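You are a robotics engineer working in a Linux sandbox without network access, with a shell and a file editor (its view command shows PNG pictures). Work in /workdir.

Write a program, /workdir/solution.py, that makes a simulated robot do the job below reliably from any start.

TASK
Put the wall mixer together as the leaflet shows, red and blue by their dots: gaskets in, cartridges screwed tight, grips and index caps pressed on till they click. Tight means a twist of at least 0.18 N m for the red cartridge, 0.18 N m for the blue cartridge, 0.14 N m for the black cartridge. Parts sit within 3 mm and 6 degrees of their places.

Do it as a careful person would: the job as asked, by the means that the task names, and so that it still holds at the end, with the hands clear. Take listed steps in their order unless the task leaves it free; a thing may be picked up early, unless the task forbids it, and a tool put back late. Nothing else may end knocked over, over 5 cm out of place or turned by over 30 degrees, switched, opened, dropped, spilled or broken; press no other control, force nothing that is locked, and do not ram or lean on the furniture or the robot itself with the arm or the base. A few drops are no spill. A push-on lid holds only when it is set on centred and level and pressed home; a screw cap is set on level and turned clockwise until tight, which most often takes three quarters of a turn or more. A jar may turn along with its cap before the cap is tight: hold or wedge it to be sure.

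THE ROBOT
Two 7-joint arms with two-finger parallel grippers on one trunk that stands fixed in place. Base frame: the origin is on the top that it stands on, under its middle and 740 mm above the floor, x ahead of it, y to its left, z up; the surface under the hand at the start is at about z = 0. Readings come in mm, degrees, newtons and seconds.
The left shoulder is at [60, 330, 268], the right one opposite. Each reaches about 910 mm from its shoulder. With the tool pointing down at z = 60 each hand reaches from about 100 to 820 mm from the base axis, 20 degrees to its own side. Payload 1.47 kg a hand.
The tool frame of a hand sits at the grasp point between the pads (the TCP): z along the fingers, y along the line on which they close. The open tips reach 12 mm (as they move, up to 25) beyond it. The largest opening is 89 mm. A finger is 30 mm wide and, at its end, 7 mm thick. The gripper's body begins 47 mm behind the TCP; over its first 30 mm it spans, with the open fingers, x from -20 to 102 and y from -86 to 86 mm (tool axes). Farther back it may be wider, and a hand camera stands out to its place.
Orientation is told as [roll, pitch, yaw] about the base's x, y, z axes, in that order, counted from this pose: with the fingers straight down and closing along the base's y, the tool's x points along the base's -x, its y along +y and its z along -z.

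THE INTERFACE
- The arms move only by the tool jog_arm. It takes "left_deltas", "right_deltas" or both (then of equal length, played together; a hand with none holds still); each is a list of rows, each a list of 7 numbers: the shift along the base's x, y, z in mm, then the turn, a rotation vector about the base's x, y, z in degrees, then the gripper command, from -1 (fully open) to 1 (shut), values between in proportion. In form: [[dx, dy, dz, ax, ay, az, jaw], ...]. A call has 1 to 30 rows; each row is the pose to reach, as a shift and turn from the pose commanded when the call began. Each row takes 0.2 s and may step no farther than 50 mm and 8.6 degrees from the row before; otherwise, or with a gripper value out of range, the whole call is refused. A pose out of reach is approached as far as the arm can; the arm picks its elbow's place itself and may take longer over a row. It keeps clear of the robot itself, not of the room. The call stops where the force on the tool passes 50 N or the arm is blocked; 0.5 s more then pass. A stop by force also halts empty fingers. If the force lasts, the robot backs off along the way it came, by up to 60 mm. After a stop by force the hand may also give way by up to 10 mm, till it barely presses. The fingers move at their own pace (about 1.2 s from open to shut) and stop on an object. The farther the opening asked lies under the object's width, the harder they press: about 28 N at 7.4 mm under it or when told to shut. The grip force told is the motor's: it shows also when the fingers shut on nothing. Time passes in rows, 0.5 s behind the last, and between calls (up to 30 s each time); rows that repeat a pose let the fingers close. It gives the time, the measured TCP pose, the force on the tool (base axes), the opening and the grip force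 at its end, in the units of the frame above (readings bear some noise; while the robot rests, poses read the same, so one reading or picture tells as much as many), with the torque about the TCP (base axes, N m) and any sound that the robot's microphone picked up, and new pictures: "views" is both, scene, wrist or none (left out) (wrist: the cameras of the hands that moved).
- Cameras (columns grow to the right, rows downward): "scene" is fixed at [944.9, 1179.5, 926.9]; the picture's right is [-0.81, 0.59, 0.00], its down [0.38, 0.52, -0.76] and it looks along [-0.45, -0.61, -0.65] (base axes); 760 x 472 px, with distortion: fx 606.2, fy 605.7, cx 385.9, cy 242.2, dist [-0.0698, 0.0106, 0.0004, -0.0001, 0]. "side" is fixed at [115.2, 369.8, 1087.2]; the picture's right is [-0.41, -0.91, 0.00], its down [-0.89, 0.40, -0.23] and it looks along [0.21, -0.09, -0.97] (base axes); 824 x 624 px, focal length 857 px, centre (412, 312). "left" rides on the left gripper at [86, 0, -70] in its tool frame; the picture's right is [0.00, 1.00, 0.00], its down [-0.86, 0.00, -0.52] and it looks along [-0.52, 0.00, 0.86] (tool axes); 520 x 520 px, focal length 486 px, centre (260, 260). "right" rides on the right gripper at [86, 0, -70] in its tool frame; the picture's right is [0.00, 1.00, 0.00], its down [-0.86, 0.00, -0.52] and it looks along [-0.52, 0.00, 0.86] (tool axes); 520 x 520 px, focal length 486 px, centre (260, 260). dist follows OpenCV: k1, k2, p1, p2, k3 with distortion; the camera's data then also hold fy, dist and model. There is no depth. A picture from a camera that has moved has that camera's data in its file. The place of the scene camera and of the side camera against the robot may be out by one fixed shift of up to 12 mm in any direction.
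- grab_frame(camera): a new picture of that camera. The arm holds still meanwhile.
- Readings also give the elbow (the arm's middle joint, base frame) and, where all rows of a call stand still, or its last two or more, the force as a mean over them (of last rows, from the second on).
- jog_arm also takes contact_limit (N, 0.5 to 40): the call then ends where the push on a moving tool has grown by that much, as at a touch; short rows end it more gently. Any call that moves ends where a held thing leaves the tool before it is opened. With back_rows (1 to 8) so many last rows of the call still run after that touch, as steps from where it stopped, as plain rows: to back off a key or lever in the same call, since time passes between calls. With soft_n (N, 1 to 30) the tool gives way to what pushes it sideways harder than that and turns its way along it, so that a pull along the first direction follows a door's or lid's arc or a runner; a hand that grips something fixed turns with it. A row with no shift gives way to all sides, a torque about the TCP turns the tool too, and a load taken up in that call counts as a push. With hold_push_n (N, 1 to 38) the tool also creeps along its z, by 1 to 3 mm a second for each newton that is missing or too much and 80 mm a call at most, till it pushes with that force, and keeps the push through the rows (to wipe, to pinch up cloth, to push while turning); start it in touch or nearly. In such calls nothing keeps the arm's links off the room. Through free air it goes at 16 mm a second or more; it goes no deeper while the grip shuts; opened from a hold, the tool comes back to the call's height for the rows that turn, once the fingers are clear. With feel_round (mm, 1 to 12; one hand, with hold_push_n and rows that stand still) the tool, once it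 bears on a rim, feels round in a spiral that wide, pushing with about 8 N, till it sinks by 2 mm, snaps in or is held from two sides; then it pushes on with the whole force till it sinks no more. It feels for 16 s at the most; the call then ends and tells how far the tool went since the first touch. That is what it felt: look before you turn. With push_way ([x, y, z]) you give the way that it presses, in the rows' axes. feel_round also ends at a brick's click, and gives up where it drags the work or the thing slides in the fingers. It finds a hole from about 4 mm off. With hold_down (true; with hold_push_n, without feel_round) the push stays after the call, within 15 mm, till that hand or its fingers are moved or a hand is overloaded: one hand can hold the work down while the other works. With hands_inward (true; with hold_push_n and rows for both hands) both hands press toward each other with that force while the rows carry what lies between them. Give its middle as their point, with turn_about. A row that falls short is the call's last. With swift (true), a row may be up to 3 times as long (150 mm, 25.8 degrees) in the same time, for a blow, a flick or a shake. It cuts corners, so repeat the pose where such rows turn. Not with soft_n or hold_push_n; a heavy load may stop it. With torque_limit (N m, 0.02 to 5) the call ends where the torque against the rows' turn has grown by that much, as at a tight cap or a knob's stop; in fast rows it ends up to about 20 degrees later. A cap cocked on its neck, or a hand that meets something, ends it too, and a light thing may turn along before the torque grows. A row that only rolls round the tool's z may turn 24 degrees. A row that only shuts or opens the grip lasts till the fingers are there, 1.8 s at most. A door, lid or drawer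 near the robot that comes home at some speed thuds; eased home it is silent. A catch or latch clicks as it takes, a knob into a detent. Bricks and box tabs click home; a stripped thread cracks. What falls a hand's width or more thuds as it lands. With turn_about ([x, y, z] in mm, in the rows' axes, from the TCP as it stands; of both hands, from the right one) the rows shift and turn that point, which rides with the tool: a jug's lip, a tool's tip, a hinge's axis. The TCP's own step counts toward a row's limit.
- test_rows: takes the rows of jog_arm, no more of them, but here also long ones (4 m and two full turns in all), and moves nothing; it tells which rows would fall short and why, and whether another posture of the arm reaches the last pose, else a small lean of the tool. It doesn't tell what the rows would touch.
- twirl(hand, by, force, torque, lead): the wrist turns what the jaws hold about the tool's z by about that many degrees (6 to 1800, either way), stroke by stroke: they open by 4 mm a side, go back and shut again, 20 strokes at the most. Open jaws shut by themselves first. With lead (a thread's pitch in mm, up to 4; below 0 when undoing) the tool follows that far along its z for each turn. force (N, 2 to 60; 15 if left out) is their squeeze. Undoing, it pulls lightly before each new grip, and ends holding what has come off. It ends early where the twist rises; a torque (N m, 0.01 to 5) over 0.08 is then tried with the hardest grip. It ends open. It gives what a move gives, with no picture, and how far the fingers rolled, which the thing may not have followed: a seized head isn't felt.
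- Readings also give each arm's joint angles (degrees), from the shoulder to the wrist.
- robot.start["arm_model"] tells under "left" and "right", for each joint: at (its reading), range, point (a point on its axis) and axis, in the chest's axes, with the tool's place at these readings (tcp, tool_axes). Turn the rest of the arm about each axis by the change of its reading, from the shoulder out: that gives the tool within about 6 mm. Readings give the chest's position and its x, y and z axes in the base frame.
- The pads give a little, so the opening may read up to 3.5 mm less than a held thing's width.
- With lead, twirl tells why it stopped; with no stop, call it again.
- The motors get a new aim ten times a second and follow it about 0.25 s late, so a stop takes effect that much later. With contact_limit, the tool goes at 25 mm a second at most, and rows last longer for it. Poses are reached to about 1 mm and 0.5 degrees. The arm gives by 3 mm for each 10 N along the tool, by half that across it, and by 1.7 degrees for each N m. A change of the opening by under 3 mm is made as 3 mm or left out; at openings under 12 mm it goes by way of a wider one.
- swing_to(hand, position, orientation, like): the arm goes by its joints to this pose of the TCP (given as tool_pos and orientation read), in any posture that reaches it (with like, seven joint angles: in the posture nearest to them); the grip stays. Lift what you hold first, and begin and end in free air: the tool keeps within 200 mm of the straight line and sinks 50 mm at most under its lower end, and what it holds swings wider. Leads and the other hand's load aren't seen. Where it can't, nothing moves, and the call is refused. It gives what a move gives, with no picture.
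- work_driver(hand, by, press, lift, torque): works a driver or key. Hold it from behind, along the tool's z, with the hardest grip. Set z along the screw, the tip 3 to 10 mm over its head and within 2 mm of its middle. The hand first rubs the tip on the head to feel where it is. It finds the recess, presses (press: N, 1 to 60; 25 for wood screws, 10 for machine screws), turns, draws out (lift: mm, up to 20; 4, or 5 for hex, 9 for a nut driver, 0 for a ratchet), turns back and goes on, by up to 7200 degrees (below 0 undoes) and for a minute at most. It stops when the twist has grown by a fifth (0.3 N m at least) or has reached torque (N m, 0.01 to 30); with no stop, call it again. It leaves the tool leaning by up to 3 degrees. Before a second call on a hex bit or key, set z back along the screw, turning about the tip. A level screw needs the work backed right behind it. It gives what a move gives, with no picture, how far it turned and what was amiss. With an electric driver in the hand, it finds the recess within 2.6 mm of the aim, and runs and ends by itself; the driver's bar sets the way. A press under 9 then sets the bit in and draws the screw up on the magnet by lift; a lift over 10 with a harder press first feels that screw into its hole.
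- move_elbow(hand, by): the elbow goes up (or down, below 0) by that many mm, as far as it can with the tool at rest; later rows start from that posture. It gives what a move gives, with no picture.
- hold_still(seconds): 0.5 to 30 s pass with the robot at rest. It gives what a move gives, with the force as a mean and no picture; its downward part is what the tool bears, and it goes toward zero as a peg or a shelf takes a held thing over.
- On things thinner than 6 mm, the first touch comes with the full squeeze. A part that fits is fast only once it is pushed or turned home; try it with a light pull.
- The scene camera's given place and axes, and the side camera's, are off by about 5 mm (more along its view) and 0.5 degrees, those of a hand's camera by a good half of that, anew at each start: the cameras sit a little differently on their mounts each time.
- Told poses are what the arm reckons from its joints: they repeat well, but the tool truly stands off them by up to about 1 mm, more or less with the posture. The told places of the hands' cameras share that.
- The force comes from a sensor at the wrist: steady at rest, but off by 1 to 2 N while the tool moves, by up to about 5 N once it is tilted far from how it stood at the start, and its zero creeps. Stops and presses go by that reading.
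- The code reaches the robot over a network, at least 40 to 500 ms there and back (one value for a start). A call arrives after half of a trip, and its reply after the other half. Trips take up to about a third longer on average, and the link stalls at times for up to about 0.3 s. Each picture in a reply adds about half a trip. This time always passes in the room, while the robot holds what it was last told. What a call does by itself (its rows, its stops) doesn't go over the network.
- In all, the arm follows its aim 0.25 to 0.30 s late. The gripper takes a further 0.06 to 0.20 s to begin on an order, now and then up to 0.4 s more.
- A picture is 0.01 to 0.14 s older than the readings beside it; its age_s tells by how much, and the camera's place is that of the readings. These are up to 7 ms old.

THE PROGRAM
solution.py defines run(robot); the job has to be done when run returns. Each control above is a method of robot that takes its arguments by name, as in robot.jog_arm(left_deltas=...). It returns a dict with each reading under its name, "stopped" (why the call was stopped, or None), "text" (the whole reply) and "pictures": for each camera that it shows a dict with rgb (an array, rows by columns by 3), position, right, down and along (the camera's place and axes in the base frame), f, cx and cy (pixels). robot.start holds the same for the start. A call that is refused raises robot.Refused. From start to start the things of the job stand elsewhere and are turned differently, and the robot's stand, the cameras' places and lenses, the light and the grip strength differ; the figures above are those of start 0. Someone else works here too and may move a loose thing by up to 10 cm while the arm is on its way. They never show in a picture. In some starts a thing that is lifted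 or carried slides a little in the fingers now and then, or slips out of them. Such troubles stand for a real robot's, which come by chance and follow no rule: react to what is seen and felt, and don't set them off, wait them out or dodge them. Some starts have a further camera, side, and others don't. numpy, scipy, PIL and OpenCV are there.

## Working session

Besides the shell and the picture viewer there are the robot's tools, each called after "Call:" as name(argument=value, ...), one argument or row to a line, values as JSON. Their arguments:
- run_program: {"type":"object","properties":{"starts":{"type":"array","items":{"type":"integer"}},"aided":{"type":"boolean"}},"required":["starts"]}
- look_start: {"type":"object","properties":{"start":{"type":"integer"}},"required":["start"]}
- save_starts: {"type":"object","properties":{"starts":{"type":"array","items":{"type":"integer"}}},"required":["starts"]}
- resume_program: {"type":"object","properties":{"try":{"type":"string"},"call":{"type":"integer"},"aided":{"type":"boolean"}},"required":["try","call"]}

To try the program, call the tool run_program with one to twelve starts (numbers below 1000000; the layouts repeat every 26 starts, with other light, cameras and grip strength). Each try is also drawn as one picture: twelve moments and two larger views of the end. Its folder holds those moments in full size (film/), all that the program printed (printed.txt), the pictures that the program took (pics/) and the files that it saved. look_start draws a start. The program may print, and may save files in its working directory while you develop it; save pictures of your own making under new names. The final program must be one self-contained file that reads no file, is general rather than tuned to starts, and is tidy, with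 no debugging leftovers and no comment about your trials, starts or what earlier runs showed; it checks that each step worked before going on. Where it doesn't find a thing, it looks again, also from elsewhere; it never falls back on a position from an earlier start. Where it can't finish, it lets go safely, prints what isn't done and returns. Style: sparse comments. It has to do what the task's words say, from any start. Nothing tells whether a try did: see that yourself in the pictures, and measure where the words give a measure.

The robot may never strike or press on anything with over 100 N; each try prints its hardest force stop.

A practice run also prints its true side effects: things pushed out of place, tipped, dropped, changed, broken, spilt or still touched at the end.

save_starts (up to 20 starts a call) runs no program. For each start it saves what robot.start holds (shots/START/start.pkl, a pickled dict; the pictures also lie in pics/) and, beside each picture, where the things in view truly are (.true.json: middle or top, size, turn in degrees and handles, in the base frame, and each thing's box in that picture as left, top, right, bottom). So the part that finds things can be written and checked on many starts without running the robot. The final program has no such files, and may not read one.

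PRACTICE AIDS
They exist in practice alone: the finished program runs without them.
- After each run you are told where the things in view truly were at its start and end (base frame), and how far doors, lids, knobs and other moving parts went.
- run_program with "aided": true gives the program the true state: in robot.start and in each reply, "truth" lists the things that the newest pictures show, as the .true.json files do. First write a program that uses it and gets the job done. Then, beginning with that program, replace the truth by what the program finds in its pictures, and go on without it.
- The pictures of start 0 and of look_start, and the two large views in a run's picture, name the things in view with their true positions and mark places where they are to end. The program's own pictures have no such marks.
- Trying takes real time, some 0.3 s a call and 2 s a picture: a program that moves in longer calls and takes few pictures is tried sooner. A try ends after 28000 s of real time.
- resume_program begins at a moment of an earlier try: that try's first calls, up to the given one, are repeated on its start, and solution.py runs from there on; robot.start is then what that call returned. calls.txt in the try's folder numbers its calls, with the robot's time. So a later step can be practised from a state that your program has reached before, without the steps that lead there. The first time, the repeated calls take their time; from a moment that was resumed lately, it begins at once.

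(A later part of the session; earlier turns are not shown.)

```bash
cd /workdir && cat src/f_mixer.py src/f_parts.py src/f_things.py
```

```text
# The mixer

PLATE_TOP = 15.0
DOTS = np.array([[-78, -43.5, PLATE_TOP], [78, -43.5, PLATE_TOP]])
SCREWS = grid([-128, 128], [-51.5, 51.5], [PLATE_TOP])
SEAT_X = {"red": -78.0, "black": 0.0, "blue": 78.0}


class Place:
    """Where a thing stands on the table."""

    def __init__(self, x, y, yaw):
        self.p, self.yaw, self.R = np.array([x, y, 0.0]), yaw, turn(Z, yaw)

    def at(self, points):
        return np.asarray(points, float) @ self.R.T + self.p

    def covers(self, point, half):
        return bool((np.abs((point - self.p) @ self.R)[:2] < half).all())


class Mixer(Place):
    """The mixer's plate: x runs from the red dot to the blue one, and the spout points along -y."""

    def seat(self, colour, z):
        return self.at([SEAT_X[colour], 8.5, z])

    def solids(self):
        boxes = [([0, 0, 7.5], [278, 125, 15]), ([0, 8.5, 51], [212, 52, 74]), ([0, -26, 72], [26, 164, 48])]
        return [box(self.at(c), self.R, size, 2) for c, size in boxes] + [
            cylinder(self.seat(colour, 0), Z, r, h, 2) for colour in SEAT_X for r, h in ((17, 96), (33, 32))]


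def find_mixer(picture):
    """The plate by its red and blue dot, or None."""
    dots = [picture.spots(paint, 16, PLATE_TOP) for paint in (RED, BLUE)]
    white = picture.classes[..., BRIGHT]
    front = grid([-115, -100, -56, -40, 40, 56, 100, 115], [-56, -45, -34], [PLATE_TOP])
    beyond = grid([-110, -80, -50, 50, 80, 110], [-85], [PLATE_TOP])
    best, found = 0.45, None
    for red, blue in itertools.product(*dots):
        if abs(norm(blue - red) - 156) < 9:
            yaw = heading(blue - red)
            mixer = Mixer(*((red + blue) / 2 - turn(Z, yaw) @ DOTS.mean(0))[:2], yaw)
            score = picture.read(white, mixer.at(front), 0.5).mean() - picture.read(white, mixer.at(beyond), 0.3).mean()
            if score > best:
                best, found = score, mixer
    return found



def find_mark(picture, guess, radius, reach):
    """The pixel of a dot or screw on the plate near the guessed place, or None."""
    spokes, light = ring(24), picture.tone[..., 2]
    places = guess + grid(*[np.arange(-reach, reach + 0.1, 0.7)] * 2, [0])
    step = (picture.read(light, places[:, None] + (radius + 1.6) * spokes, -9)
            - picture.read(light, places[:, None] + (radius - 1.2) * spokes, 9))
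    score = np.percentile(step, 15, axis=1) + 0.2 * step.mean(1)
    if score.max() < 0.15:
        return None
    place = places[np.argmax(score)]
    for _ in range(3):
        pixels, _, strength = picture.edges(place + radius * spokes, np.cross(Z, spokes), 2.5)
        off = ((picture.on_level(pixels, guess[2]) - place) * spokes).sum(1) - radius
        terms = np.c_[spokes[:, :2], np.ones(len(spokes))]
        fit = least_squares(lambda x: (terms @ x - off) * (strength > 0), np.zeros(3), loss="cauchy", f_scale=0.15)
        place = place + at_height(fit.x, 0)
    good = np.mean((np.abs(fit.fun) < 0.35) & (strength > 0)) > 0.8 and abs(fit.x[2]) < 0.6
    return picture.project(place) if good else None


def calibrate(pictures, mixer, free=1):
    """Refines the hand camera's mount, and the mixer's place if free, on the dots and screws."""
    marks = [(point, 8.9) for point in DOTS] + [(point, 3.9) for point in SCREWS]
    start, x = np.r_[mixer.p[:2], mixer.yaw], np.zeros(9)
    for reach in (8, 2.1):
        mixer = Mixer(*(start + free * x[6:]))
        seen = [(picture, point, find_mark(picture, mixer.at(point), radius, reach))
                for picture in [p.remount(x[:6]).without() for p in pictures] for point, radius in marks]
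        seen = [s for s in seen if s[2] is not None]

        def misses(x):
            moved = Mixer(*(start + free * x[6:]))
            errors = [picture.remount(x[:6]).project(moved.at(point)) - pixel for picture, point, pixel in seen]
            return np.r_[np.ravel(errors) / 0.4, x / [3, 3, 4, 0.5, 0.5, 0.5, 50, 50, 20]]

        fit = least_squares(misses, x, loss="soft_l1")
        x = fit.x
    return x[:6], Mixer(*(start + free * x[6:])), len(seen)


# Parts

CHROME, GLOSS, PAINT = (BRIGHT, PLAIN), (BLACK, DARK), None
# Outlines from the foot up: height, radius and the surface that leads there. A surface that mirrors
# looks different where it shows the ceiling and where it shows the table.
OUTLINES = {
    "gasket": [(0, 12.5, FIBRE), (0, 15.8, FIBRE), (4, 15.8, FIBRE), (4, 12.5, FIBRE), (0, 12.5, FIBRE)],
    "cartridge": [(0, 0, BRASS), (0, 6.8, BRASS), (2, 8.8, BRASS), (14, 8.8, BRASS), (14, 15, BRASS), (16, 15, BRASS),
                  (27.2, 13.6, BRASS), (27.2, 8.9, BRASS), (39, 8.9, PAINT), (40, 8, PAINT), (40, 3.9, PAINT),
                  (51.8, 3.8, BRASS), (52, 0, BRASS)],
    "sleeve": [(0, 0, DARK), (0, 18, DARK), (0, 20.4, CHROME), (29, 19.6, CHROME), (31, 9.8, CHROME), (31, 0, DARK)],
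    "grip": [(0, 0, DARK), (0, 4, DARK), (0, 22.5, TINT), (6, 22.5, TINT), (22, 21.9, CHROME), (24, 6.1, CHROME),
             (30, 6.1, BRIGHT), (30, 0, BRIGHT)],
    "diverter grip": [(0, 0, GLOSS), (0, 17, GLOSS), (26.5, 16.5, GLOSS), (28, 0, GLOSS)],
    "cap": [(0, 0, PAINT), (0, 10.5, PAINT), (8, 10.5, PAINT), (10, 9, PAINT), (10.5, 0, PAINT)],
}
PAINTS = {"red": RED, "blue": BLUE, "black": BLACK, "": PLAIN}
LYING = turn(Z, np.arange(0, 360, 20)) @ turn(Y, 100) @ Z
Sighting = collections.namedtuple("Sighting", "score centre axis")


class Part:
    """A round part: its look, and where its centre and axis are thought to be."""

    def __init__(self, form, colour=""):
        self.form, self.colour, self.name = form, colour, f"{colour} {form}".strip()
        heights, self.radii = np.array([row[:2] for row in OUTLINES[form]], float).T
        self.length, self.radius = heights.max(), self.radii.max()
        self.heights = heights - self.length / 2 + 0.01 * np.arange(len(heights))
        self.surfaces = np.array([np.broadcast_to(PAINTS[colour] if row[2] is PAINT else row[2], 2)
                                  for row in OUTLINES[form][1:]])
        self.centre, self.axis, self.redness, self.fitted = None, Z, 0.0, False

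    def foot(self):
        return self.centre - self.axis * self.length / 2

    def solids(self):
        pieces = [(0, 14, 9), (14, 28, 15), (28, 52, 9)] if self.form == "cartridge" else [(0, self.length, self.radius)]
        return [cylinder(self.foot() + low * self.axis, self.axis, r, high - low, 1.5) for low, high, r in pieces]

    def depth_below(self, axis):
        """How far the part reaches below its centre."""
        return np.max(self.radii * norm(axis[:2]) - self.heights * axis[2])

    def shows(self, picture, centre):
        return picture.read(picture.shown, centre + self.radius * ring(12)).mean() > 0.55

    def cast(self, centre, axis, eye, targets):
        """The surfaces that the eye sees along its rays through the targets, and how far behind these they lie."""
        frame, h, r = frame_along(axis), self.heights[:, None], self.radii[:, None]
        o, d = (targets - centre) @ frame, unit(targets - eye) @ frame
        rise = np.diff(h, axis=0)
        slope = np.diff(r, axis=0) / rise
        ro, rd = r[:-1] + slope * (o[:, 2] - h[:-1]), slope * d[:, 2]
        a, b, c = [(i[:, :2] * j[:, :2]).sum(1) - k for i, j, k in ((d, d, rd * rd), (o, d, ro * rd), (o, o, ro * ro))]
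        with np.errstate(invalid="ignore", divide="ignore"):
            t = (np.multiply.outer([-1, 1], np.sqrt(b * b - a * c)) - b) / a
            t = np.where(np.abs((o[:, 2] + t * d[:, 2] - h[:-1]) / rise - 0.5) <= 0.5, t, 999).min(0)
        piece, depth = t.argmin(0), t.min(0)
        normal = unit(np.c_[unit((o + depth[:, None] * d)[:, :2]), -slope[piece]])
        downward = (d - 2 * normal * (d * normal).sum(1, keepdims=True)) @ frame[2] < 0.1
        return np.where(depth < 999, self.surfaces[piece, 1 * downward], PLAIN), depth

    def outline(self, centre, axis, eye):
        """Points on the edges that the eye sees, with their tangents and the surfaces at their two sides."""
        spokes, side = ring(48) @ frame_along(axis).T, unit(np.cross(axis, centre - eye))
        points = [centre + h * axis + r * spokes[::1 if r > 9.5 else 2] for h, r in zip(self.heights, self.radii) if r]
        tangents = [np.cross(axis, rim - centre) for rim in points]
        for i in np.flatnonzero(np.diff(self.heights) > 5):
            h = np.arange(self.heights[i] + 1.5, self.heights[i + 1] - 1, 1.5)[:, None]
            r = np.interp(h, self.heights[i:i + 2], self.radii[i:i + 2])
            points += [centre + h * axis + r * side, centre + h * axis - r * side]
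            tangents.append(np.tile(axis, (2 * len(h), 1)))
        points, tangents = np.vstack(points), unit(np.vstack(tangents))
        across = np.cross(unit(points - eye), tangents)
        (first, a), (second, b) = [self.cast(centre, axis, eye, points + s * unit(across)) for s in (-0.15, 0.15)]
        keep = (first != second) & (np.minimum(a, b) > -3) & (norm(across) > 0.3)
        return points[keep], tangents[keep], (first[keep], second[keep])

    def match(self, picture, guess, axes, reach, level=None):
        """The best Sighting near the guess with one of these axes, resting on the level if one is given."""
        view = frame_along(unit(guess - picture.p))
        half = int(np.hypot(self.heights, self.radii).max()) + 6

        def plane(n):
            return guess + grid(*[np.arange(-n, n + 1)] * 2, [0]).reshape(2 * n + 1, -1, 3) @ view.T

        shown = np.float32(picture.read(picture.shown, plane(half + reach)))
        classes = np.float32(picture.read(picture.classes, plane(half + reach)))
        best = Sighting(0.0, guess, axes[0])
        for axis in axes:
            labels = self.cast(guess, axis, picture.p, plane(half).reshape(-1, 3))[0].reshape(2 * half + 1, -1)
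            away = cv2.distanceTransform(np.uint8(labels == PLAIN), cv2.DIST_L2, 3)
            score = 1.0
            for label in np.unique(labels):
                mask = np.float32(labels == label if label != PLAIN else (away > 1) & (away < 5))
                fits, seen = [cv2.matchTemplate(image, mask, cv2.TM_CCORR) for image in (classes[..., label], shown)]
                share = fits / np.maximum(seen, mask.sum() * (0.3 if label == PLAIN else 0.6))
                score = score * np.clip(share, 0.01, 1) ** min(1, mask.sum() / 150)
            i, j = np.unravel_index(np.argmax(score), score.shape)
            if score[i, j] > best.score:
                centre = guess + view @ [i - reach, j - reach, 0]
                if level is not None:
                    centre = picture.on_level(picture.project(centre), level + self.depth_below(axis))
                best = Sighting(float(score[i, j]), centre, axis)
        return best

    def fit(self, pictures, pose_of, spread):
        """Fits the edges of the part, posed by pose_of(x); the score is the share of them that is found."""
        x = np.zeros(len(spread))
        for reach in (3, 2, 1.2, 1.2):
            centre, axis = pose_of(x)
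            found = []
            for picture in pictures:
                points, tangents, sides = self.outline(centre, axis, picture.p)
                scale, shown = picture.scale(centre), picture.read(picture.shown, points) > 0
                pixels, normals, merit = picture.edges(points, tangents, max(1.5, reach * scale), sides)
                found.append((picture, points[shown] - centre, pixels[shown], normals[shown] / scale, merit[shown]))
            weight = ramp(np.concatenate([f[4] for f in found]), 0.03, 0.2)

            def misses(x):
                moved, leaning = pose_of(x)
                R = Rotation.from_rotvec(np.cross(axis, leaning)).as_matrix()
                return np.concatenate([((picture.project(moved + points @ R.T) - pixels) * normals).sum(1)
                                       for picture, points, pixels, normals, _ in found])

            x = least_squares(lambda x: np.r_[weight * misses(x), 0.3 * x / spread], x, loss="cauchy", f_scale=reach / 4).x
        agree = (np.abs(misses(x)) < max(0.6, 1.1 / scale)) & (weight > 0.3)
        return Sighting(float(agree.sum() / max(len(weight), 20)), *pose_of(x))

    def fit_resting(self, pictures, sighting, level):
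        """Fits the part as it stands or lies on this level."""
        lying = abs(sighting.axis[2]) < 0.9

        def pose_of(x):
            axis = sighting.axis
            if lying:
                axis = turn(Z, x[2]) @ turn(unit(np.cross(Z, axis)), x[3]) @ axis
            return at_height(sighting.centre[:2] + x[:2], level + self.depth_below(axis)), axis

        return self.fit(pictures, pose_of, np.array([20, 20, 40, 10][:4 if lying else 2]))

    def band_redness(self, picture):
        """Above zero where the grip's band shows red, below zero where it shows blue."""
        points = self.foot() + 3 * self.axis + self.radius * ring(36) @ frame_along(self.axis).T
        classes = picture.read(picture.classes, points[self.cast(self.centre, self.axis, picture.p, points)[0] == TINT])
        return float(np.sum(classes[:, RED] - classes[:, BLUE]))

    def sightings(self, pictures, block):
        """Where the pictures show such a part, standing or lying."""
        surface, diameter = {"gasket": (FIBRE, 30), "cartridge": (BRASS, 26), "cap": (PAINTS[self.colour], 20),
                             "diverter grip": (BLACK, 32)}.get(self.form, (BRIGHT, 40))
        found = []
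        for picture in pictures:
            tries = [(spot, axes, 14, 0.0) for spot in picture.spots(surface, diameter, min(15, self.length / 2), 0.1)
                     for axes in ([Z], LYING)[:1 + (self.form == "cartridge")]]
            holders = {"gasket": PEGS, "cartridge": HOLES}.get(self.form, ()) if block else ()
            tries += [(block.at(p) + self.length / 2 * Z, [Z], 5, p[2]) for p in holders]
            for guess, axes, reach, level in tries:
                if not self.shows(picture, guess) or (block and not level and block.covers(guess, [85, 49])):
                    continue
                first = self.match(picture, guess, axes, reach, level)
                if first.score > 0.2 and all(norm(first.centre - s.centre) > 5 or first.axis @ s.axis < 0.9 for s in found):
                    views = [p for p in pictures if p is picture or self.shows(p, first.centre)]
                    fitted = self.fit_resting(views, first, level)
                    looks = np.mean([self.match(p, fitted.centre, [fitted.axis], 2).score for p in views])
                    found.append(fitted._replace(score=looks * fitted.score))
        return found


# The leaflet and the block

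SLOPE = turn(X, 60.5)
HOLES, PEGS = grid([-60, 0, 60], [29], [6]), grid([-35, 35], [-26], [18])


def border(half_x, half_y):
    along = np.linspace(-0.9, 0.9, 8)
    return np.vstack([grid(half_x * along, [-half_y, half_y], [0]), grid([-half_x, half_x], half_y * along, [0])])


def fit_flat(pictures, surface, pattern, guesses, steps):
    """Places a thing so that the surface shows at the inner points of pattern(step) and not at the outer ones."""
    poses = guesses
    for step in steps:
        inner, outer = [points @ turn(Z, poses[:, 2]).transpose(0, 2, 1) + (poses * [1, 1, 0])[:, None] for points in pattern(step)]
        scores = sum(picture.read(picture.classes[..., surface], inner, 0.4).mean(1) - 0.4
                     - picture.read(picture.classes[..., surface], outer).mean(1) for picture in pictures)
        best = poses[np.argmax(scores)]
        poses = best + grid(*[np.linspace(-1, 1, 7)] * 3) * step * [1, 1, 70 / norm(pattern(0)[1][:, :2]).max()]
    return Place(*best) if scores.max() > 0.12 else None


def find_leaflet(pictures, mixer):
    def pattern(step):
        inner = np.vstack([border(210 - step, 152 - step), border(120, 90)])
        return [points @ SLOPE.T + [0, -21, 132] for points in (inner, border(210 + step, 152 + step))]

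    around = grid(np.arange(-240, 241, 30), np.arange(150, 421, 30), np.arange(-40, 41, 8))
    guesses = np.c_[mixer.at(around)[:, :2], mixer.yaw + around[:, 2]]
    return fit_flat(pictures, BRIGHT, pattern, guesses, (30, 15, 6, 3))


def leaflet_solids(place):
    return [box(place.at([0, -21, 132]), place.R @ SLOPE, [420, 304, 6], 12),
            box(place.at([0, 45, 90]), place.R, [420, 100, 180], 12), box(place.p, place.R, [420, 193, 8], 4)]


def find_block(pictures):
    def pattern(step):
        holes = (HOLES + 15 * Z)[:, None]
        inner = [border(89 - step, 24 - step) + [0, 29, 21], border(89 - step, 22 - step) + [0, -31, 6],
                 *(holes + (10 + step) * ring(10))]
        outer = [border(93 + step, 57 + step) + 10 * Z, *(holes + max(10 - step, 2) * ring(10))]
        return np.vstack(inner), np.vstack(outer)

    spots = np.vstack([picture.spots(WOOD, 110, 15, 0.12)[:2] for picture in pictures]) * [1, 1, 0]
    guesses = (spots[:, None] + grid(*[[-20, -10, 0, 10, 20]] * 2, np.arange(0, 360, 10))).reshape(-1, 3)
    return fit_flat(pictures, WOOD, pattern, guesses, (8, 6, 3, 1.5, 1.5)) if len(spots) else None


def block_solids(place):
    return [box(place.at([0, 0, 3]), place.R, [180, 108, 6], 1.5), box(place.at([0, 29, 10.5]), place.R, [180, 50, 21], 1.5),
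            *(cylinder(place.at(peg * [1, 1, 0]), Z, 14, 22, 1) for peg in PEGS)]
```

```bash
cd /workdir && cat src/g_look.py src/h_table.py
```

```text
# Looking round

class Eyes:
    """Aims the hand cameras and keeps what is known of their mounts."""

    def __init__(self, rig):
        self.rig, self.mount = rig, {hand: np.zeros(6) for hand in HANDS}
        p, R = rig.pose(HANDS[0])
        place, axes = Picture(rig.now["pictures"][HANDS[0]]).told
        self.place, self.along = (place - p) @ R, axes[:, 2] @ R

    def snap(self, camera):
        data = self.rig.robot.grab_frame(camera=camera)["pictures"][camera]
        return picture_of(self.rig, camera, data, self.mount.get(camera, np.zeros(6)))

    def in_sight(self, stance, point, skip):
        line = np.linspace(point, stance.p + stance.R @ self.place, 14)[2:-4]
        (centres,), radii, link = self.rig.arms[stance.hand].balls(stance.q[None], BODY_BALLS)
        columns = [np.c_[b[:, :3] + arm.shoulder, b[:, 3]] for arm in self.rig.arms.values() for b in LINK_BALLS[:2]]
        balls = np.vstack([np.c_[centres, radii][link < 6], *columns])
        return (ball_gap(line[None], np.full(len(line), 15), balls[None, :, :3], balls[:, 3])[0] > 0
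                and self.rig.space.distance(line, skip).min() > 0)

    def look(self, hands, point, distance, tilt=0, yaw=None, skip=()):
        """Takes a picture of the point from about this distance, tilt and side."""
        rig = self.rig
        options = grid(np.arange(0, 360, 20), [-30, -15, 0, 15, 31, 45, 60], distance * np.array([1, 1.3]))
        R = pointing(options[:, 0], options[:, 1])
        P = point - R @ self.place - R @ self.along * options[:, 2:]
        cost = 0.5 * np.abs(options[:, 1] - tilt) + 40 * (options[:, 2] / distance - 1)
        if yaw is not None:
            cost = cost + 0.5 * np.abs(wrap(options[:, 0] - yaw))
        for hand in hands:
            stances = (s for s in rig.postures(hand, P, R, cost, padded(rig.shape(hand), 12)) if self.in_sight(s, point, skip))
            if rig.go_first(stances):
                return self.snap(hand)
        return None



class Table:
    """What is known of the things on the table."""

    def __init__(self, rig, parts):
        self.rig, self.eyes, self.parts = rig, Eyes(rig), parts
        self.hands, self.calibrated, self.overview = HANDS, set(), []
        self.mixer = self.block = None

    def explore(self):
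        """Finds the mixer and the leaflet from high above, then calibrates the camera and finds the parts."""
        rig = self.rig
        scene = picture_of(rig, "scene", rig.now["pictures"]["scene"]).without()
        rim, middle = scene.table_points(), scene.on_level(scene.middle, 0)
        rig.fence_in(rim)
        for hand in HANDS:
            rig.jog(hand, at_height(rig.aim[hand][0], 420))
        rig.space.floor = 280
        self.share_out(middle, [middle + 350 * Z])
        for point in middle + np.vstack([30 * X, -170 * ring(6), 340 * ring(8)]):
            picture = self.eyes.look(self.hands[:1], point, 520, 31)
            self.mixer = picture and find_mixer(picture.without())
            if self.mixer:
                break
        else:
            raise Failed("the mixer is nowhere to be seen")
        rig.fence_in(rim, self.mixer)
        rig.space.solids["mixer"] = self.mixer.solids()
        self.share_out(self.mixer.p, self.mixer.at(grid([-450, -225, 0, 225, 450], [-200, 100], [350])))
        pictures = self.sweep([[-330, -130], [-330, 110], [-110, 170], [110, 170], [310, 110], [310, -130], [100, -150], [-100, -150]])
        leaflet = find_leaflet(self.cleared(pictures), self.mixer)
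        if not leaflet:
            raise Failed("the leaflet's stand is not found, so the arms cannot keep clear of it")
        rig.space.solids["leaflet"], rig.space.floor = leaflet_solids(leaflet), 70
        self.calibrate(self.hands[0])
        self.take_stock([picture.remount(self.eyes.mount[self.hands[0]]) for picture in pictures])
        rig.space.floor = 0

    def share_out(self, work, busy):
        """Makes the arm nearer to the work the main one and finds both a place to rest."""
        rig = self.rig
        self.hands = sorted(HANDS, key=lambda hand: norm(rig.arms[hand].shoulder - work))
        rig.rest.clear()
        for hand in reversed(self.hands):
            rig.choose_rest(hand, np.vstack([busy, rig.arms[opposite(hand)].shoulder + 200 * Z]))

    def sweep(self, spots):
        pictures = [self.eyes.look(self.hands[:1], self.mixer.at([x, y, 0]), 520, 31) for x, y in spots]
        return [picture for picture in pictures if picture]

    def calibrate(self, hand):
        pictures = []
        while hand not in self.calibrated:
            before = len(pictures)
            for x, distance, yaw in ((-95, 210, 0), (-95, 210, 90), (0, 330, 90), (95, 210, 90), (95, 210, 180), (0, 330, 270)):
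                picture = self.eyes.look([hand], self.mixer.at([x, -20, PLATE_TOP]), distance, 0,
                                         self.mixer.yaw + yaw + 7 * before, ["mixer"])
                pictures += [picture] if picture else []
            mount, mixer, marks = calibrate(pictures, self.mixer, not self.calibrated)
            if marks >= 8:
                self.eyes.mount[hand], self.mixer = mount, mixer
                self.rig.space.solids["mixer"] = mixer.solids()
                self.calibrated.add(hand)
            elif before or not pictures:
                raise Failed("too few of the plate's marks show to calibrate the camera")

    def cleared(self, pictures):
        """The pictures without all that is neither the block nor a loose part."""
        solids = [solid for thing, group in self.rig.space.solids.items() for solid in group
                  if thing != "block" and getattr(thing, "fitted", True)]
        return [picture.without(solids) for picture in pictures]

    def take_stock(self, pictures):
        solids = self.rig.space.solids
        for picture in self.cleared(pictures):
            for spot in picture.spots(BLACK, 70, 24, 0.25):
                solids.setdefault("clutter", []).append(cylinder(at_height(spot, 0), Z, 65, 50, 8))
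        self.block = find_block(self.cleared(pictures)) or self.block
        solids["block"] = block_solids(self.block) if self.block else []
        self.overview += pictures
        return self.notice(pictures)

    def notice(self, pictures):
        """Brings the places of the loose parts up to date, and gives those that show."""
        pictures, seen = self.cleared(pictures), []
        kinds = {part.name: part for part in self.parts if not part.fitted}
        claims = [(sighting, name) for name, part in kinds.items() for sighting in part.sightings(pictures, self.block)]
        for sighting, name in sorted(claims, key=lambda claim: -claim[0].score):
            def doubt(part):
                if part.centre is None:
                    return 0.2
                way = norm(part.centre - sighting.centre)
                return 0.12 + way / 1000 + 0.25 * (way > 20 and not any(part.shows(p, part.centre) for p in pictures))

            part = min((p for p in self.parts if p.name == name and not p.fitted and p not in seen), key=doubt, default=None)
            if part and sighting.score > doubt(part) and all(norm(sighting.centre - p.centre) > p.radius + 8 for p in seen):
                stayed = part.centre is not None and norm(part.centre - sighting.centre) < 10
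                self.put(part, sighting.centre, sighting.axis)
                part.redness = stayed * part.redness + sum(part.band_redness(p) for p in pictures)
                seen.append(part)
        return seen

    def put(self, part, centre, axis=Z):
        part.centre, part.axis = centre, axis
        self.rig.space.solids[part] = part.solids()

    def seek(self, part):
        """Looks for a part that is not where it was: first round that place, then all over the table."""
        last, part.centre = part.centre, None
        for yaw in (None, 0, 120, 240) if last is not None else ():
            picture = self.eyes.look(self.hands[:1], at_height(last, 10), 380, 15, yaw, [part])
            if picture and part in self.take_stock([picture]):
                return
        for spots in (grid([-330, -110, 110, 330], [-150, 130]), grid([-560, 520], [-180, 40, 260]),
                      grid([-300, 0, 300], [-320, 340])):
            if part in self.take_stock(self.sweep(spots)):
                return
        raise Lost(f"the {part.name} is nowhere to be seen")

    def free_spots(self, part):
        """Bare places on the table where the main hand can take a part from above, the handiest first."""
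        rig = self.rig
        spots = self.mixer.at(grid(np.arange(-450, 451, 30), np.arange(-300, 241, 30), [0]))
        reach = norm((spots - rig.arms[self.hands[0]].shoulder)[:, :2])
        room = np.minimum(rig.space.gaps(spots + 90 * Z, 0, [part]), rig.space.distance(spots + 5 * Z, [part]))
        around = spots[:, None] + np.vstack([20 * ring(4), 55 * ring(10)])
        bare = np.max([picture.read(picture.table(), around) for picture in self.cleared(self.overview)], 0).mean(1)
        cost = np.abs(reach - 400) / 10 + norm(spots - self.mixer.p) / 30 - room / 2
        chosen = []
        for i in np.argsort(cost):
            if room[i] > 55 and bare[i] > 0.9 and 250 < reach[i] < 620 and all(norm(spots[i] - p) > 80 for p in chosen):
                chosen.append(spots[i])
        return np.array(chosen[:8]).reshape(-1, 3)
```

```bash
cd /workdir && cat src/i_handle.py src/j_job.py; cat dev/hook.py; cat build
```

```text
# Taking and setting down

# For a standing part: the height that is pinched, the least height of the fingertips, and the width there.
PINCH = {"gasket": (2, -2, 31.4), "cartridge": (23, 17.5, 26), "sleeve": (20, 9, 40), "grip": (15, 6, 44),
         "diverter grip": (18, 7, 34), "cap": (6.5, 2, 21)}
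Grasps = collections.namedtuple("Grasps", "P R cost width opening")


def pinches(point, yaws, tilts, best_tilt, low, width, spare=13):
    """Tool poses that pinch the point with the fingertips no lower than low."""
    yaw, tilt, shift = grid(yaws, tilts, [-11, -7, -3.5, 0, 3.5, 7, 11]).T
    R = pointing(yaw, tilt)
    rise = R[:, 2, 0]
    depth = np.minimum((low + 15 * np.abs(rise) + shift * rise - point[2]) / R[:, 2, 2], 12)
    P = point - shift[:, None] * R[:, :, 0] - (tip(width) - depth)[:, None] * R[:, :, 2]
    cost = 2 * np.abs(shift) + 0.6 * np.abs(tilt - best_tilt(yaw)) - 2 * depth + 0.2 * np.maximum(-tilt, 0)
    return Grasps(P, R, np.where(depth > 2.5, cost, np.inf), width, width + spare)


def standing_grasps(part, tilts=(0,)):
    height, low, width = PINCH[part.form]
    foot = part.foot()
    return pinches(foot + height * Z, np.arange(0, 360, 15), tilts, np.zeros_like, foot[2] + low, width)


def leaning_grasps(part):
    return standing_grasps(part, np.arange(-50, 61, 10))


def side_grasps(part, lean=55):
    point = part.centre - 4 * part.axis * (part.form == "cartridge")
    bearing, level = heading(part.axis), part.centre[2] - part.depth_below(part.axis)
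    return pinches(point, [bearing, bearing + 180], np.arange(-60, 61, 5), lambda yaw: np.where(yaw == bearing, lean, -lean),
                   level + 2, PINCH[part.form][2], 15)


def end_grasps(part):
    level = part.centre[2] - part.depth_below(part.axis)
    return pinches(part.centre, heading(part.axis) + np.array([-90, 90]), np.arange(-30, 31, 10), np.zeros_like,
                   level + 2, part.length + 1)


class Handler:
    """Picks parts up, holds them and sets them down."""

    def __init__(self, table):
        self.table, self.rig, self.eyes = table, table.rig, table.eyes
        self.hand, self.part = table.hands[0], None
        self.centre = self.axis = None

    def put_downs(self, hand, part, centre, axis, tilt, opening):
        """Stances over free spots for a part held at this centre and axis in the tool frame."""
        spots = self.table.free_spots(part)
        rank, yaw = grid(np.arange(len(spots)), np.arange(0, 360, 30)).T
        R = pointing(yaw, tilt)
        places = spots[rank.astype(int)] + part.depth_below(pointing(0, tilt) @ axis) * Z
        inward = unit(self.rig.arms[self.table.hands[0]].shoulder - places) * [1, 1, 0]
        P = places - R @ centre
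        cost = 3 * rank - 20 * (R @ axis * inward).sum(1)
        return self.rig.postures(hand, P + 50 * Z, R, cost, hand_balls(opening), [part], [P, P - 60 * R[:, :, 2]], 24)

    def plans(self, part, reaches_seat):
        """Ways to take the part, the best first: a stance, the grasps it belongs to, and the tilt to set it down at."""
        def upright(stance):
            axis = part.axis @ stance.R
            return np.degrees(np.arctan2(axis[0], -axis[2]))

        def unturned(stance):
            return np.degrees(np.arcsin(stance.R[2, 0]))

        main, helper = self.table.hands
        if part.axis[2] > 0.9:
            ways = [(main, standing_grasps, None), (main, leaning_grasps, upright),
                    (helper, standing_grasps, None), (helper, leaning_grasps, upright)]
            ways = ways[::2] + ways[1::2] if part.form == "gasket" else ways
        else:
            ways = [(hand, *way) for hand in (main, helper) for way in (
                (side_grasps, upright), (lambda part: side_grasps(part, 0), unturned), (end_grasps, unturned))]
        for hand, method, tilt_of in ways:
            if not tilt_of and not reaches_seat(hand):
                continue
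            P, R, cost, _, opening = method(part)
            back, tried = R[:, :, 2], {}
            for stance in self.rig.postures(hand, P - 70 * back, R, cost, hand_balls(opening), [part], [P - 25 * back, P, P + 60 * Z]):
                tilt = tilt_of and tilt_of(stance)
                key = tilt_of and round(tilt)
                if tilt_of and key not in tried:
                    held = (part.centre - P[stance.index]) @ stance.R, part.axis @ stance.R
                    tried[key] = abs(tilt) < 72 and any(self.put_downs(hand, part, *held, tilt, opening))
                if tried.get(key, True) and self.eyes.in_sight(stance, part.centre, [part, "block"]):
                    yield stance, method, tilt

    def approach(self, part, reaches_seat):
        for stance, method, tilt in itertools.islice(self.plans(part, reaches_seat), 12):
            self.table.calibrate(stance.hand)
            if self.rig.go_first([stance]):
                self.hand = stance.hand
                return stance, method, tilt
        raise Lost(f"no hand can get at the {part.name}")

    def fetch(self, choose, reaches_seat):
        """Ends with the chosen part hanging upright in a hand; first moves or stands it up if need be."""
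        for _ in range(12):
            part = choose()
            if part.centre is None:
                self.table.seek(part)
                continue
            stance, method, tilt = self.approach(part, reaches_seat)
            planned = method(part)
            self.rig.jaws(self.hand, planned.opening)
            centre, axis = part.centre, part.axis
            if part not in self.table.notice([self.eyes.snap(self.hand)]):
                self.table.seek(part)
            elif norm(part.centre - centre) < 4 and part.axis @ axis > 0.98 and choose() is part:
                grasps = method(part)
                self.take(part, grasps.P[stance.index], grasps.R[stance.index], grasps.width)
                if tilt is None:
                    return part
                self.set_down(tilt)
        raise Failed("the part could not be taken")

    def take(self, part, p, R, width):
        rig, hand = self.rig, self.hand
        rig.jog(hand, p - 38 * R[:, 2], R)
        rig.jog(hand, p, step=4, contact_limit=5)
        if norm(rig.pose(hand)[0] - p) > 3:
            raise Failed(f"the fingers met something on the way to the {part.name}")
        if part.form == "gasket":
            self.pinch_lightly(width)
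        else:
            rig.jaws(hand, width - 10)
            if abs(rig.width(hand) - width) > 5 or rig.squeeze(hand) < 8:
                raise Failed(f"the fingers missed the {part.name}")
        here, R = rig.pose(hand)
        self.part, self.centre, self.axis = part, (part.centre - here) @ R * [1, 0, 1], part.axis @ R
        rig.load[hand] = beads(*(self.centre + np.outer([-1, 1], self.axis) * max(part.length / 2 - part.radius, 4)), part.radius, 3)
        del rig.space.solids[part]
        rig.jog(hand, p + 16 * Z, step=4)
        rig.jog(hand, p + 60 * Z, step=15)
        self.check_hold()

    def pinch_lightly(self, width):
        """Feels for the opening that just holds a gasket; it does not stay in a firm grip."""
        rig, hand, asked = self.rig, self.hand, width + 0.3
        for _ in range(25):
            rig.jaws(hand, asked)
            if 0.35 < rig.squeeze(hand) < 1.6:
                return
            asked += 0.2 if rig.squeeze(hand) > 1 else -0.2
            rig.jaws(hand, width + 5)
        raise Failed("the fingers missed the gasket")

    def check_hold(self):
        """Looks how the part sits in the fingers."""
        picture, (p, R) = self.eyes.snap(self.hand).without(), self.rig.pose(self.hand)

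        def pose_of(x):
            return p + R @ (self.centre + [x[0], x[3], x[1]]), R @ turn(Y, x[2]) @ self.axis

        match = self.part.match(picture, p + R @ self.centre, [R @ self.axis], 8)
        fitted = self.part.fit([picture], pose_of, np.array([3, 3, 5, 0.5]))
        print("   HOLD %.2f %.2f" % (match.score, fitted.score), self.centre.round(1), ((match.centre - p) @ R - self.centre).round(1),
              ((fitted.centre - p) @ R - self.centre).round(2), "%.1f" % np.degrees(np.cross(self.axis, fitted.axis @ R)[1]))
        if self.part.form == "gasket" and match.score < 0.3:
            raise Failed("the gasket stayed behind")

    def let_go(self, spare=14):
        rig, hand = self.rig, self.hand
        p, R = rig.pose(hand)
        self.table.put(self.part, p + R @ self.centre, R @ self.axis)
        rig.load[hand], self.part = np.zeros((0, 4)), None
        rig.jaws(hand, rig.width(hand) + spare)

    def back_off(self, by=60):
        p, R = self.rig.aim[self.hand]
        self.rig.jog(self.hand, p - by * R[:, 2], step=20)

    def set_down(self, tilt):
        rig, hand = self.rig, self.hand
        stance = rig.go_first(self.put_downs(hand, self.part, self.centre, self.axis, tilt, rig.width(hand) + 14))
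        if not stance:
            raise Failed("there is no free spot in reach")
        rig.jog(hand, stance.p - 40 * Z, step=15)
        rig.jog(hand, stance.p - 56 * Z, step=1, contact_limit=3)
        self.let_go()
        self.back_off()


# Assembly

STEPS = [(form, colour) for form, colours in (
    ("gasket", ("red", "blue")), ("cartridge", SEAT_X), ("sleeve", SEAT_X), ("grip", ("red",)),
    ("diverter grip", ("black",)), ("grip", ("blue",)), ("cap", ("red", "blue"))) for colour in colours]
# Height of each part's foot where it meets what is on the seat, and where it is home.
LEVELS = {"gasket": (99, 96), "cartridge": (99, 86), "sleeve": (138, 88), "grip": (138, 126.5),
          "diverter grip": (137, 125.5), "cap": (157, 151)}


class Assembly(Handler):

    def seat_stances(self, hand, part, colour, centre, axis, opening):
        entry, home = LEVELS[part.form]
        R = pointing(np.arange(0, 360, 15), np.degrees(np.arctan2(axis[0], -axis[2])))
        P = self.table.mixer.seat(colour, part.length / 2) - R @ centre
        skip = ["mixer", part] + [p for p in self.table.parts if p.fitted == colour]
        return self.rig.postures(hand, P + (entry + 35) * Z, R, np.zeros(len(R)), padded(hand_balls(opening), 4), skip, [P + home * Z])

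    def foot_height(self):
        p, R = self.rig.pose(self.hand)
        return (p + R @ self.centre)[2] - self.part.length / 2

    def install(self, form, colour):
        rig, table = self.rig, self.table

        def choose():
            loose = [p for p in table.parts if p.form == form and p.colour in ("", colour) and not p.fitted]
            if form == "grip":
                return max(loose, key=lambda p: p.redness * (1 if colour == "red" else -1))
            return min(loose, key=lambda p: p.centre is None)

        def reaches_seat(hand):
            part, (_, low, width) = choose(), PINCH[form]
            return any(self.seat_stances(hand, part, colour, (tip(width) + low - part.length / 2) * Z, -Z, width + 14))

        part = self.fetch(choose, reaches_seat)
        hand, (entry, home) = self.hand, LEVELS[form]
        stance = rig.go_first(self.seat_stances(hand, part, colour, self.centre, self.axis, rig.width(hand) + 14))
        if not stance:
            raise Failed("no way to the seat")
        self.check_hold()
        rig.jog(hand, stance.p - 29 * Z, step=10)
        rig.jog(hand, stance.p - (38 + entry - home) * Z, step=0.7 if form == "gasket" else 1.5, contact_limit=3)
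        print("   FOOT %.1f" % self.foot_height())
        if form in ("grip", "diverter grip", "cap") or (form != "gasket" and self.foot_height() > {"cartridge": 94, "sleeve": 91}[form]):
            rig.jog(hand, rows=4, hold_push_n=16, feel_round=3)
            print("   FOOT %.1f" % self.foot_height())
        self.let_go()
        part.fitted = colour
        table.put(part, table.mixer.seat(colour, home + part.length / 2))
        if form == "cartridge":
            for _ in range(3):
                reply = rig.call("twirl", hand=hand, by=1800, force=15, torque=0.35, lead=1.8)
                rig.aim[hand] = rig.pose(hand)
                if reply["stopped"]:
                    break
        if form in ("grip", "diverter grip", "cap"):
            top = table.mixer.seat(colour, entry + part.length + tip(0))
            rig.jog(hand, at_height(rig.aim[hand][0], top[2] + 8), step=15)
            rig.jaws(hand, 0)
            rig.jog(hand, top - 20 * Z, step=1.5, contact_limit=3)
            print("   TOP %.1f" % (rig.pose(hand)[0][2] - tip(0)))
            rig.jog(hand, rows=12, hold_push_n=38)
            print("   TOP %.1f" % (rig.pose(hand)[0][2] - tip(0)))
        self.back_off(70)
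        self.eyes.snap(hand)

    def recover(self):
        rig, hand = self.rig, self.hand
        part = self.part
        if part:
            rig.load[hand], self.part = np.zeros((0, 4)), None
            self.table.put(part, part.centre, part.axis)
        rig.jaws(hand, max(rig.width(hand) + 10, 40))
        self.back_off(40)


def run(robot):
    parts = [Part(form, colour if form in ("cartridge", "diverter grip", "cap") else "") for form, colour in STEPS]
    table = Table(Rig(robot), parts)
    table.explore()
    assembly = Assembly(table)
    for form, colour in STEPS:
        for attempt in range(4):
            print("STEP", form, colour, attempt)
            try:
                assembly.install(form, colour)
                break
            except Failed as trouble:
                print("FAILED", trouble)
                assembly.recover()
            except Lost as trouble:
                print("LOST", trouble)
                break


import pickle,time,sys,traceback
LOG={'n':0,'last':[],'sum':[]}
_picture_of=picture_of
def picture_of(rig,camera,data,mount=np.zeros(6)):
    d={k:v for k,v in data.items() if k!='rgb'}
    f=sys._getframe(1);names=[];held=None
    while f:
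        names.append(f.f_code.co_name);me=f.f_locals.get('self')
        if isinstance(me,Handler) and me.part: held=(me.part.form,me.part.colour,me.centre,me.axis)
        if isinstance(me,Table): LOG['table']=me
        f=f.f_back
    tag=[n for n in names if n not in('snap','look','<listcomp>')][0];m=LOG['table'].mixer
    pickle.dump({'pic':d,'png':cv2.imencode('.png',data['rgb'][...,::-1])[1],'camera':camera,'mount':mount,'tag':tag,'truth':LOG['last'],'held':held,'mixer':m and (*m.p[:2],m.yaw),'step':LOG.get('step'),'state':{k:v for k,v in rig.now.items() if k not in('pictures','truth','text')}},open(f"x_{LOG['n']:03d}.pkl",'wb'))
    info=''
    if held and LOG['last']:
        p,R=rig.pose(camera);c=p+R@held[2];t=min(LOG['last'],key=lambda t:norm(c-t['centre']))
        info=f"true {t['name']} off {((t['centre']-c)@R).round(1)} tilt {t['tilt']}"
    print('   pic',LOG['n'],tag,info);LOG['n']+=1
    return _picture_of(rig,camera,data,mount)
_notice=Table.notice
def notice(self,pictures):
    old={p:p.centre for p in self.parts};seen=_notice(self,pictures)
    print('   seen',[(p.name,np.round(p.centre).astype(int).tolist(),'new' if old[p] is None else round(float(norm(p.centre-old[p])),1))+((round(p.redness,1),) if p.form=='grip' else ())+((round(float(p.axis[2]),2),) if p.axis[2]<.99 else ()) for p in seen]);return seen
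Table.notice=notice
class Spy:
    def __init__(s,r): s.r=r;s.start=r.start;s.Refused=r.Refused;LOG['last']=r.start.get('truth',[])
    def __getattr__(s,name):
        f=getattr(s.r,name)
        def g(**k):
            LOG['calls']=LOG.get('calls',0)+1
            try: r=f(**k)
            except s.Refused as e: LOG['calls']-=1;print('   !! REFUSED',name,str(e)[:200],{a:np.round(b).tolist() for a,b in k.items() if a in('position','like')});raise
            if name=='grab_frame': LOG['last']=r.get('truth',[]);return r
            h=k.get('hand') or ('left' if 'left_deltas' in k else 'right')
            extra=[l[:200].replace('stopped: the force on the tool changed by as much as was asked','TOUCH').split('; the commanded')[0] for l in r['text'].split('\n') if not l.startswith(('left_','right_','chest','time_s','stops so far')) and 'joints allow' not in l]
            o={a:b for a,b in k.items() if a not in('hand','position','orientation','like') and 'deltas' not in a}
            dq=f" dq {np.abs(np.array(k['like'])-r[h+'_joint angles']).max():.0f}" if 'like' in k else ''
            LOG['t']=r['time_s']
            print(f"   #{LOG['calls']} {r['time_s']:.0f} {name[:5]} {h[0]}",r[h+'_tool_pos'],np.round(r[h+'_orientation']).astype(int).tolist(),*(('q',np.round(r[h+'_joint angles']).astype(int).tolist(),dq) if name!='jog_arm' else ()),'F',r[h+'_ft_force'],'w',r[h+'_grip_width'],r[h+'_gripper_force'],o or '',extra or '')
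            return r
        return g
_print=print
def print(*a,**k):
    t=' '.join(map(str,a))
    if t.startswith('STEP'): LOG['step']=t[5:]
    elif not t.startswith(' ') or '!!' in t: LOG['sum'].append(f"[{LOG.get('step')} @{LOG.get('t',0):.0f}] {t.strip()[:70]}")
    _print(*a,**k)
_run=run
def run(robot):
    try: _run(Spy(robot))
    except Exception: _print(traceback.format_exc());LOG['sum'].append('EXC '+traceback.format_exc()[-200:])
    _print(' '*2500);_print('SUMMARY t=%.0f cpu=%.0f'%(LOG.get('t',0),time.process_time()),' | '.join(LOG['sum'])[:900])
#!/bin/bash
cd /workdir; cat src/*.py "$@" > solution.py; python3 -m py_compile solution.py && wc -l solution.py
```

```bash
cd /workdir && head -40 runs/024_start0/printed.txt | cut -c1-260; echo; ls runs/022_start0 | head -20; grep -n "STEP\|FAILED\|LOST\|REFUSED" runs/022_start0/printed.txt | cut -c1-260
```

```text
[ 65.7 -34.4 -36.5 142.7 158.9 -67.7  27.8]
False [13, -22, 0, 123, 0, 80, 28] dq 159 bow 307 ends 1 fromstart 74 offboth 74 t 825.4
False [39, -28, -18, 133, 79, 6, 28] dq 79 bow 104 ends 74 fromstart 74 offboth 42 t 825.4
True [48, -30, -24, 136, 106, -18, 28] dq 0 bow 52 ends 65 fromstart 65 offboth 33 t 828.7
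False [31, -26, -12, 130, 53, 31, 28] dq 53 bow 55 ends 38 fromstart 38 offboth 23 t 828.7
False [39, -28, -18, 133, 79, 6, 28] dq 26 bow 14 ends 23 fromstart 23 offboth 11 t 828.7
True [42, -29, -20, 134, 88, -2, 28] dq 2 bow 6 ends 16 fromstart 16 offboth 8 t 831.0
True [37, -28, -16, 132, 71, 14, 28] dq 1 bow 6 ends 14 fromstart 14 offboth 7 t 832.5
True [31, -26, -12, 130, 53, 31, 28] dq 1 bow 6 ends 16 fromstart 16 offboth 8 t 834.0
True [25, -25, -8, 127, 35, 47, 28] dq 0 bow 6 ends 19 fromstart 19 offboth 9 t 835.7
True [19, -23, -4, 125, 18, 64, 28] dq 1 bow 6 ends 22 fromstart 22 offboth 11 t 837.2
True [13, -22, 0, 123, 0, 80, 28] dq 0 bow 5 ends 24 fromstart 24 offboth 12 t 838.7
True [13, -22, 0, 123, 0, 110, 28] dq 1 bow 9 ends 30 fromstart 30 offboth 15 t 840.4
True [13, -22, 0, 123, 0, 80, 28] dq 1 bow 9 ends 30 fromstart 30 offboth 15 t 842.2
True [13, -22, 0, 123, 0, 140, 28] dq 2 bow 34 ends 60 fromstart 60 offboth 30 t 844.5
True [13, -22, 0, 123, 0, 80, 28] dq 1 bow 35 ends 60 fromstart 60 offboth 30 t 846.9
True [13, -22, 0, 123, 0, 165, 28] dq 2 bow 68 ends 85 fromstart 85 offboth 42 t 849.7
True [13, -22, 0, 123, 0, 80, 28] dq 1 bow 68 ends 85 fromstart 85 offboth 43 t 852.6
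True [13, -22, 0, 123, 40, 80, 28] dq 0 bow 14 ends 39 fromstart 39 offboth 20 t 854.4
True [13, -22, 0, 123, 0, 80, 28] dq 2 bow 14 ends 39 fromstart 39 offboth 20 t 856.4
True [13, -22, 0, 123, 70, 80, 28] dq 1 bow 41 ends 68 fromstart 68 offboth 34 t 858.9
True [13, -22, 0, 123, 0, 80, 28] dq 0 bow 42 ends 69 fromstart 69 offboth 34 t 861.4
True [13, -22, 0, 123, 0, 95, 28] dq 1 bow 2 ends 15 fromstart 15 offboth 7 t 862.8
True [13, -22, 0, 123, 0, 95, -12] dq 1 bow 0 ends 11 fromstart 11 offboth 6 t 864.7
True [13, -22, 0, 123, 0, 95, 28] dq 2 bow 0 ends 11 fromstart 11 offboth 5 t 866.7
True [13, -22, 0, 123, 0, 95, -62] dq 0 bow 0 ends 22 fromstart 22 offboth 12 t 869.6
True [13, -22, 0, 123, 0, 95, 28] dq 1 bow 0 ends 22 fromstart 22 offboth 12 t 872.4
True [13, -22, 0, 123, 0, 95, -112] dq 1 bow 0 ends 30 fromstart 30 offboth 18 t 876.3
True [13, -22, 0, 123, 0, 95, 28] dq 1 bow 0 ends 30 fromstart 30 offboth 18 t 880.2
True [13, -22, 0, 123, 0, 105, 28] dq 1 bow 1 ends 10 fromstart 10 offboth 5 t 881.5
True [13, -22, 0, 123, 0, 105, -12] dq 1 bow 0 ends 17 fromstart 17 offboth 9 t 883.3
True [13, -22, 0, 123, 0, 105, 28] dq 1 bow 0 ends 17 fromstart 17 offboth 9 t 885.3
True [13, -22, 0, 123, 0, 105, -62] dq 1 bow 0 ends 36 fromstart 36 offboth 19 t 888.3
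True [13, -22, 0, 123, 0, 105, 28] dq 1 bow 0 ends 36 fromstart 36 offboth 19 t 891.1
True [13, -22, 0, 123, 0, 105, -112] dq 1 bow 0 ends 49 fromstart 49 offboth 29 t 895.0
True [13, -22, 0, 123, 0, 105, 28] dq 1 bow 0 ends 49 fromstart 49 offboth 29 t 898.9
True [13, -22, 0, 123, 0, 125, 28] dq 1 bow 4 ends 20 fromstart 20 offboth 10 t 900.4
True [13, -22, 0, 123, 0, 125, -12] dq 1 bow 0 ends 28 fromstart 28 offboth 14 t 902.5
True [13, -22, 0, 123, 0, 125, 28] dq 1 bow 0 ends 29 fromstart 29 offboth 14 t 904.5
True [13, -22, 0, 123, 0, 125, -62] dq 0 bow 0 ends 61 fromstart 61 offboth 32 t 907.3

calls.txt
film
film.png
pics
printed.txt
solution.py
x_000.pkl
x_001.pkl
x_002.pkl
x_003.pkl
x_004.pkl
x_005.pkl
x_006.pkl
x_007.pkl
x_008.pkl
x_009.pkl
x_010.pkl
x_011.pkl
x_012.pkl
x_013.pkl
37:STEP gasket red 0
64:STEP gasket blue 0
78:FAILED the gasket stayed behind
81:STEP gasket blue 1
125:FAILED the gasket stayed behind
128:STEP gasket blue 2
191:LOST the gasket is nowhere to be seen
192:STEP cartridge red 0
223:   !! REFUSED swing_to it found no way there; nothing moved {'position': [334.0, 622.0, 168.0], 'like': [-39.0, 28.0, -2.0, 92.0, -8.0, 105.0, -11.0]}
252:STEP cartridge black 0
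276:STEP cartridge blue 0
316:STEP sleeve red 0
337:STEP sleeve black 0
351:   !! REFUSED swing_to it found no way there; nothing moved {'position': [399.0, 250.0, 206.0], 'like': [13.0, -22.0, 0.0, 143.0, 0.0, 60.0, 28.0]}
352:   !! REFUSED swing_to it found no way there; nothing moved {'position': [556.0, 239.0, 330.0], 'like': [42.0, -23.0, -24.0, 142.0, 80.0, 1.0, 25.0]}
353:   !! REFUSED swing_to it found no way there; nothing moved {'position': [398.0, 253.0, 206.0], 'like': [13.0, -22.0, 0.0, 143.0, 0.0, 60.0, 43.0]}
354:   !! REFUSED swing_to it found no way there; nothing moved {'position': [556.0, 240.0, 330.0], 'like': [41.0, -23.0, -24.0, 142.0, 80.0, 1.0, 32.0]}
355:   !! REFUSED swing_to it found no way there; nothing moved {'position': [397.0, 255.0, 206.0], 'like': [12.0, -23.0, 0.0, 143.0, 0.0, 60.0, 57.0]}
356:   !! REFUSED swing_to it found no way there; nothing moved {'position': [555.0, 242.0, 330.0], 'like': [41.0, -24.0, -24.0, 142.0, 80.0, 1.0, 40.0]}
357:   !! REFUSED swing_to it found no way there; nothing moved {'position': [395.0, 257.0, 206.0], 'like': [12.0, -23.0, 0.0, 144.0, 0.0, 60.0, 72.0]}
358:   !! REFUSED swing_to it found no way there; nothing moved {'position': [554.0, 243.0, 330.0], 'like': [41.0, -24.0, -24.0, 142.0, 80.0, 1.0, 47.0]}
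359:   !! REFUSED swing_to it found no way there; nothing moved {'position': [392.0, 258.0, 206.0], 'like': [12.0, -24.0, 0.0, 144.0, 0.0, 60.0, 87.0]}
360:   !! REFUSED swing_to it found no way there; nothing moved {'position': [553.0, 243.0, 330.0], 'like': [41.0, -24.0, -24.0, 142.0, 80.0, 1.0, 54.0]}
361:   !! REFUSED swing_to it found no way there; nothing moved {'position': [382.0, 240.0, 206.0], 'like': [16.0, -25.0, -0.0, 145.0, -0.0, 60.0, -119.0]}
362:   !! REFUSED swing_to it found no way there; nothing moved {'position': [547.0, 228.0, 329.0], 'like': [43.0, -25.0, -24.0, 143.0, 80.0, 1.0, -49.0]}
363:FAILED no way to the seat
366:STEP sleeve black 1
372:   !! REFUSED swing_to it found no way there; nothing moved {'position': [230.0, 272.0, 284.0], 'like': [4.0, -53.0, -0.0, 148.0, 10.0, 96.0, -136.0]}
432:LOST the sleeve is nowhere to be seen
433:STEP sleeve blue 0
454:STEP grip red 0
467:   !! REFUSED swing_to it found no way there; nothing moved {'position': [444.0, 303.0, 202.0], 'like': [4.0, -14.0, -0.0, 136.0, 0.0, 58.0, 4.0]}
468:   !! REFUSED swing_to it found no way there; nothing moved {'position': [402.0, -45.0, 326.0], 'like': [76.0, -21.0, -20.0, 141.0, 80.0, -0.0, 41.0]}
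469:   !! REFUSED swing_to it found no way there; nothing moved {'position': [444.0, 303.0, 202.0], 'like': [4.0, -14.0, 0.0, 136.0, 0.0, 58.0, 19.0]}
470:   !! REFUSED swing_to it found no way there; nothing moved {'position': [403.0, -45.0, 326.0], 'like': [76.0, -21.0, -20.0, 141.0, 80.0, -0.0, 48.0]}
471:   !! REFUSED swing_to it found no way there; nothing moved {'position': [444.0, 303.0, 202.0], 'like': [4.0, -14.0, 0.0, 136.0, 0.0, 58.0, 139.0]}
472:   !! REFUSED swing_to it found no way there; nothing moved {'position': [403.0, -44.0, 326.0], 'like': [75.0, -21.0, -20.0, 141.0, 80.0, -0.0, 108.0]}
473:   !! REFUSED swing_to it found no way there; nothing moved {'position': [444.0, 303.0, 202.0], 'like': [4.0, -14.0, 0.0, 136.0, 0.0, 58.0, 34.0]}
474:   !! REFUSED swing_to it found no way there; nothing moved {'position': [403.0, -45.0, 326.0], 'like': [76.0, -21.0, -20.0, 141.0, 80.0, -0.0, 56.0]}
475:   !! REFUSED swing_to it found no way there; nothing moved {'position': [444.0, 303.0, 202.0], 'like': [4.0, -14.0, 0.0, 136.0, 0.0, 58.0, 124.0]}
476:   !! REFUSED swing_to it found no way there; nothing moved {'position': [403.0, -44.0, 326.0], 'like': [75.0, -21.0, -20.0, 141.0, 80.0, -0.0, 101.0]}
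477:   !! REFUSED swing_to it found no way there; nothing moved {'position': [444.0, 303.0, 202.0], 'like': [4.0, -14.0, 0.0, 136.0, 0.0, 58.0, 49.0]}
478:   !! REFUSED swing_to it found no way there; nothing moved {'position': [403.0, -44.0, 326.0], 'like': [75.0, -21.0, -20.0, 141.0, 80.0, -0.0, 63.0]}
479:FAILED no way to the seat
482:STEP grip red 1
541:LOST the grip is nowhere to be seen
542:STEP diverter grip black 0
543:LOST no hand can get at the black diverter grip
544:STEP grip blue 0
573:STEP cap red 0
602:STEP cap blue 0
632:SUMMARY t=1260 cpu=112 [gasket blue 0 @121] FAILED the gasket stayed behind | [gasket blue 1 @183] FAILED the gasket stayed behind | [gasket blue 2 @328] LOST the gasket is nowhere to be seen | [cartridge red 0 @399] !! REFUSED swing_to it found no way the
```

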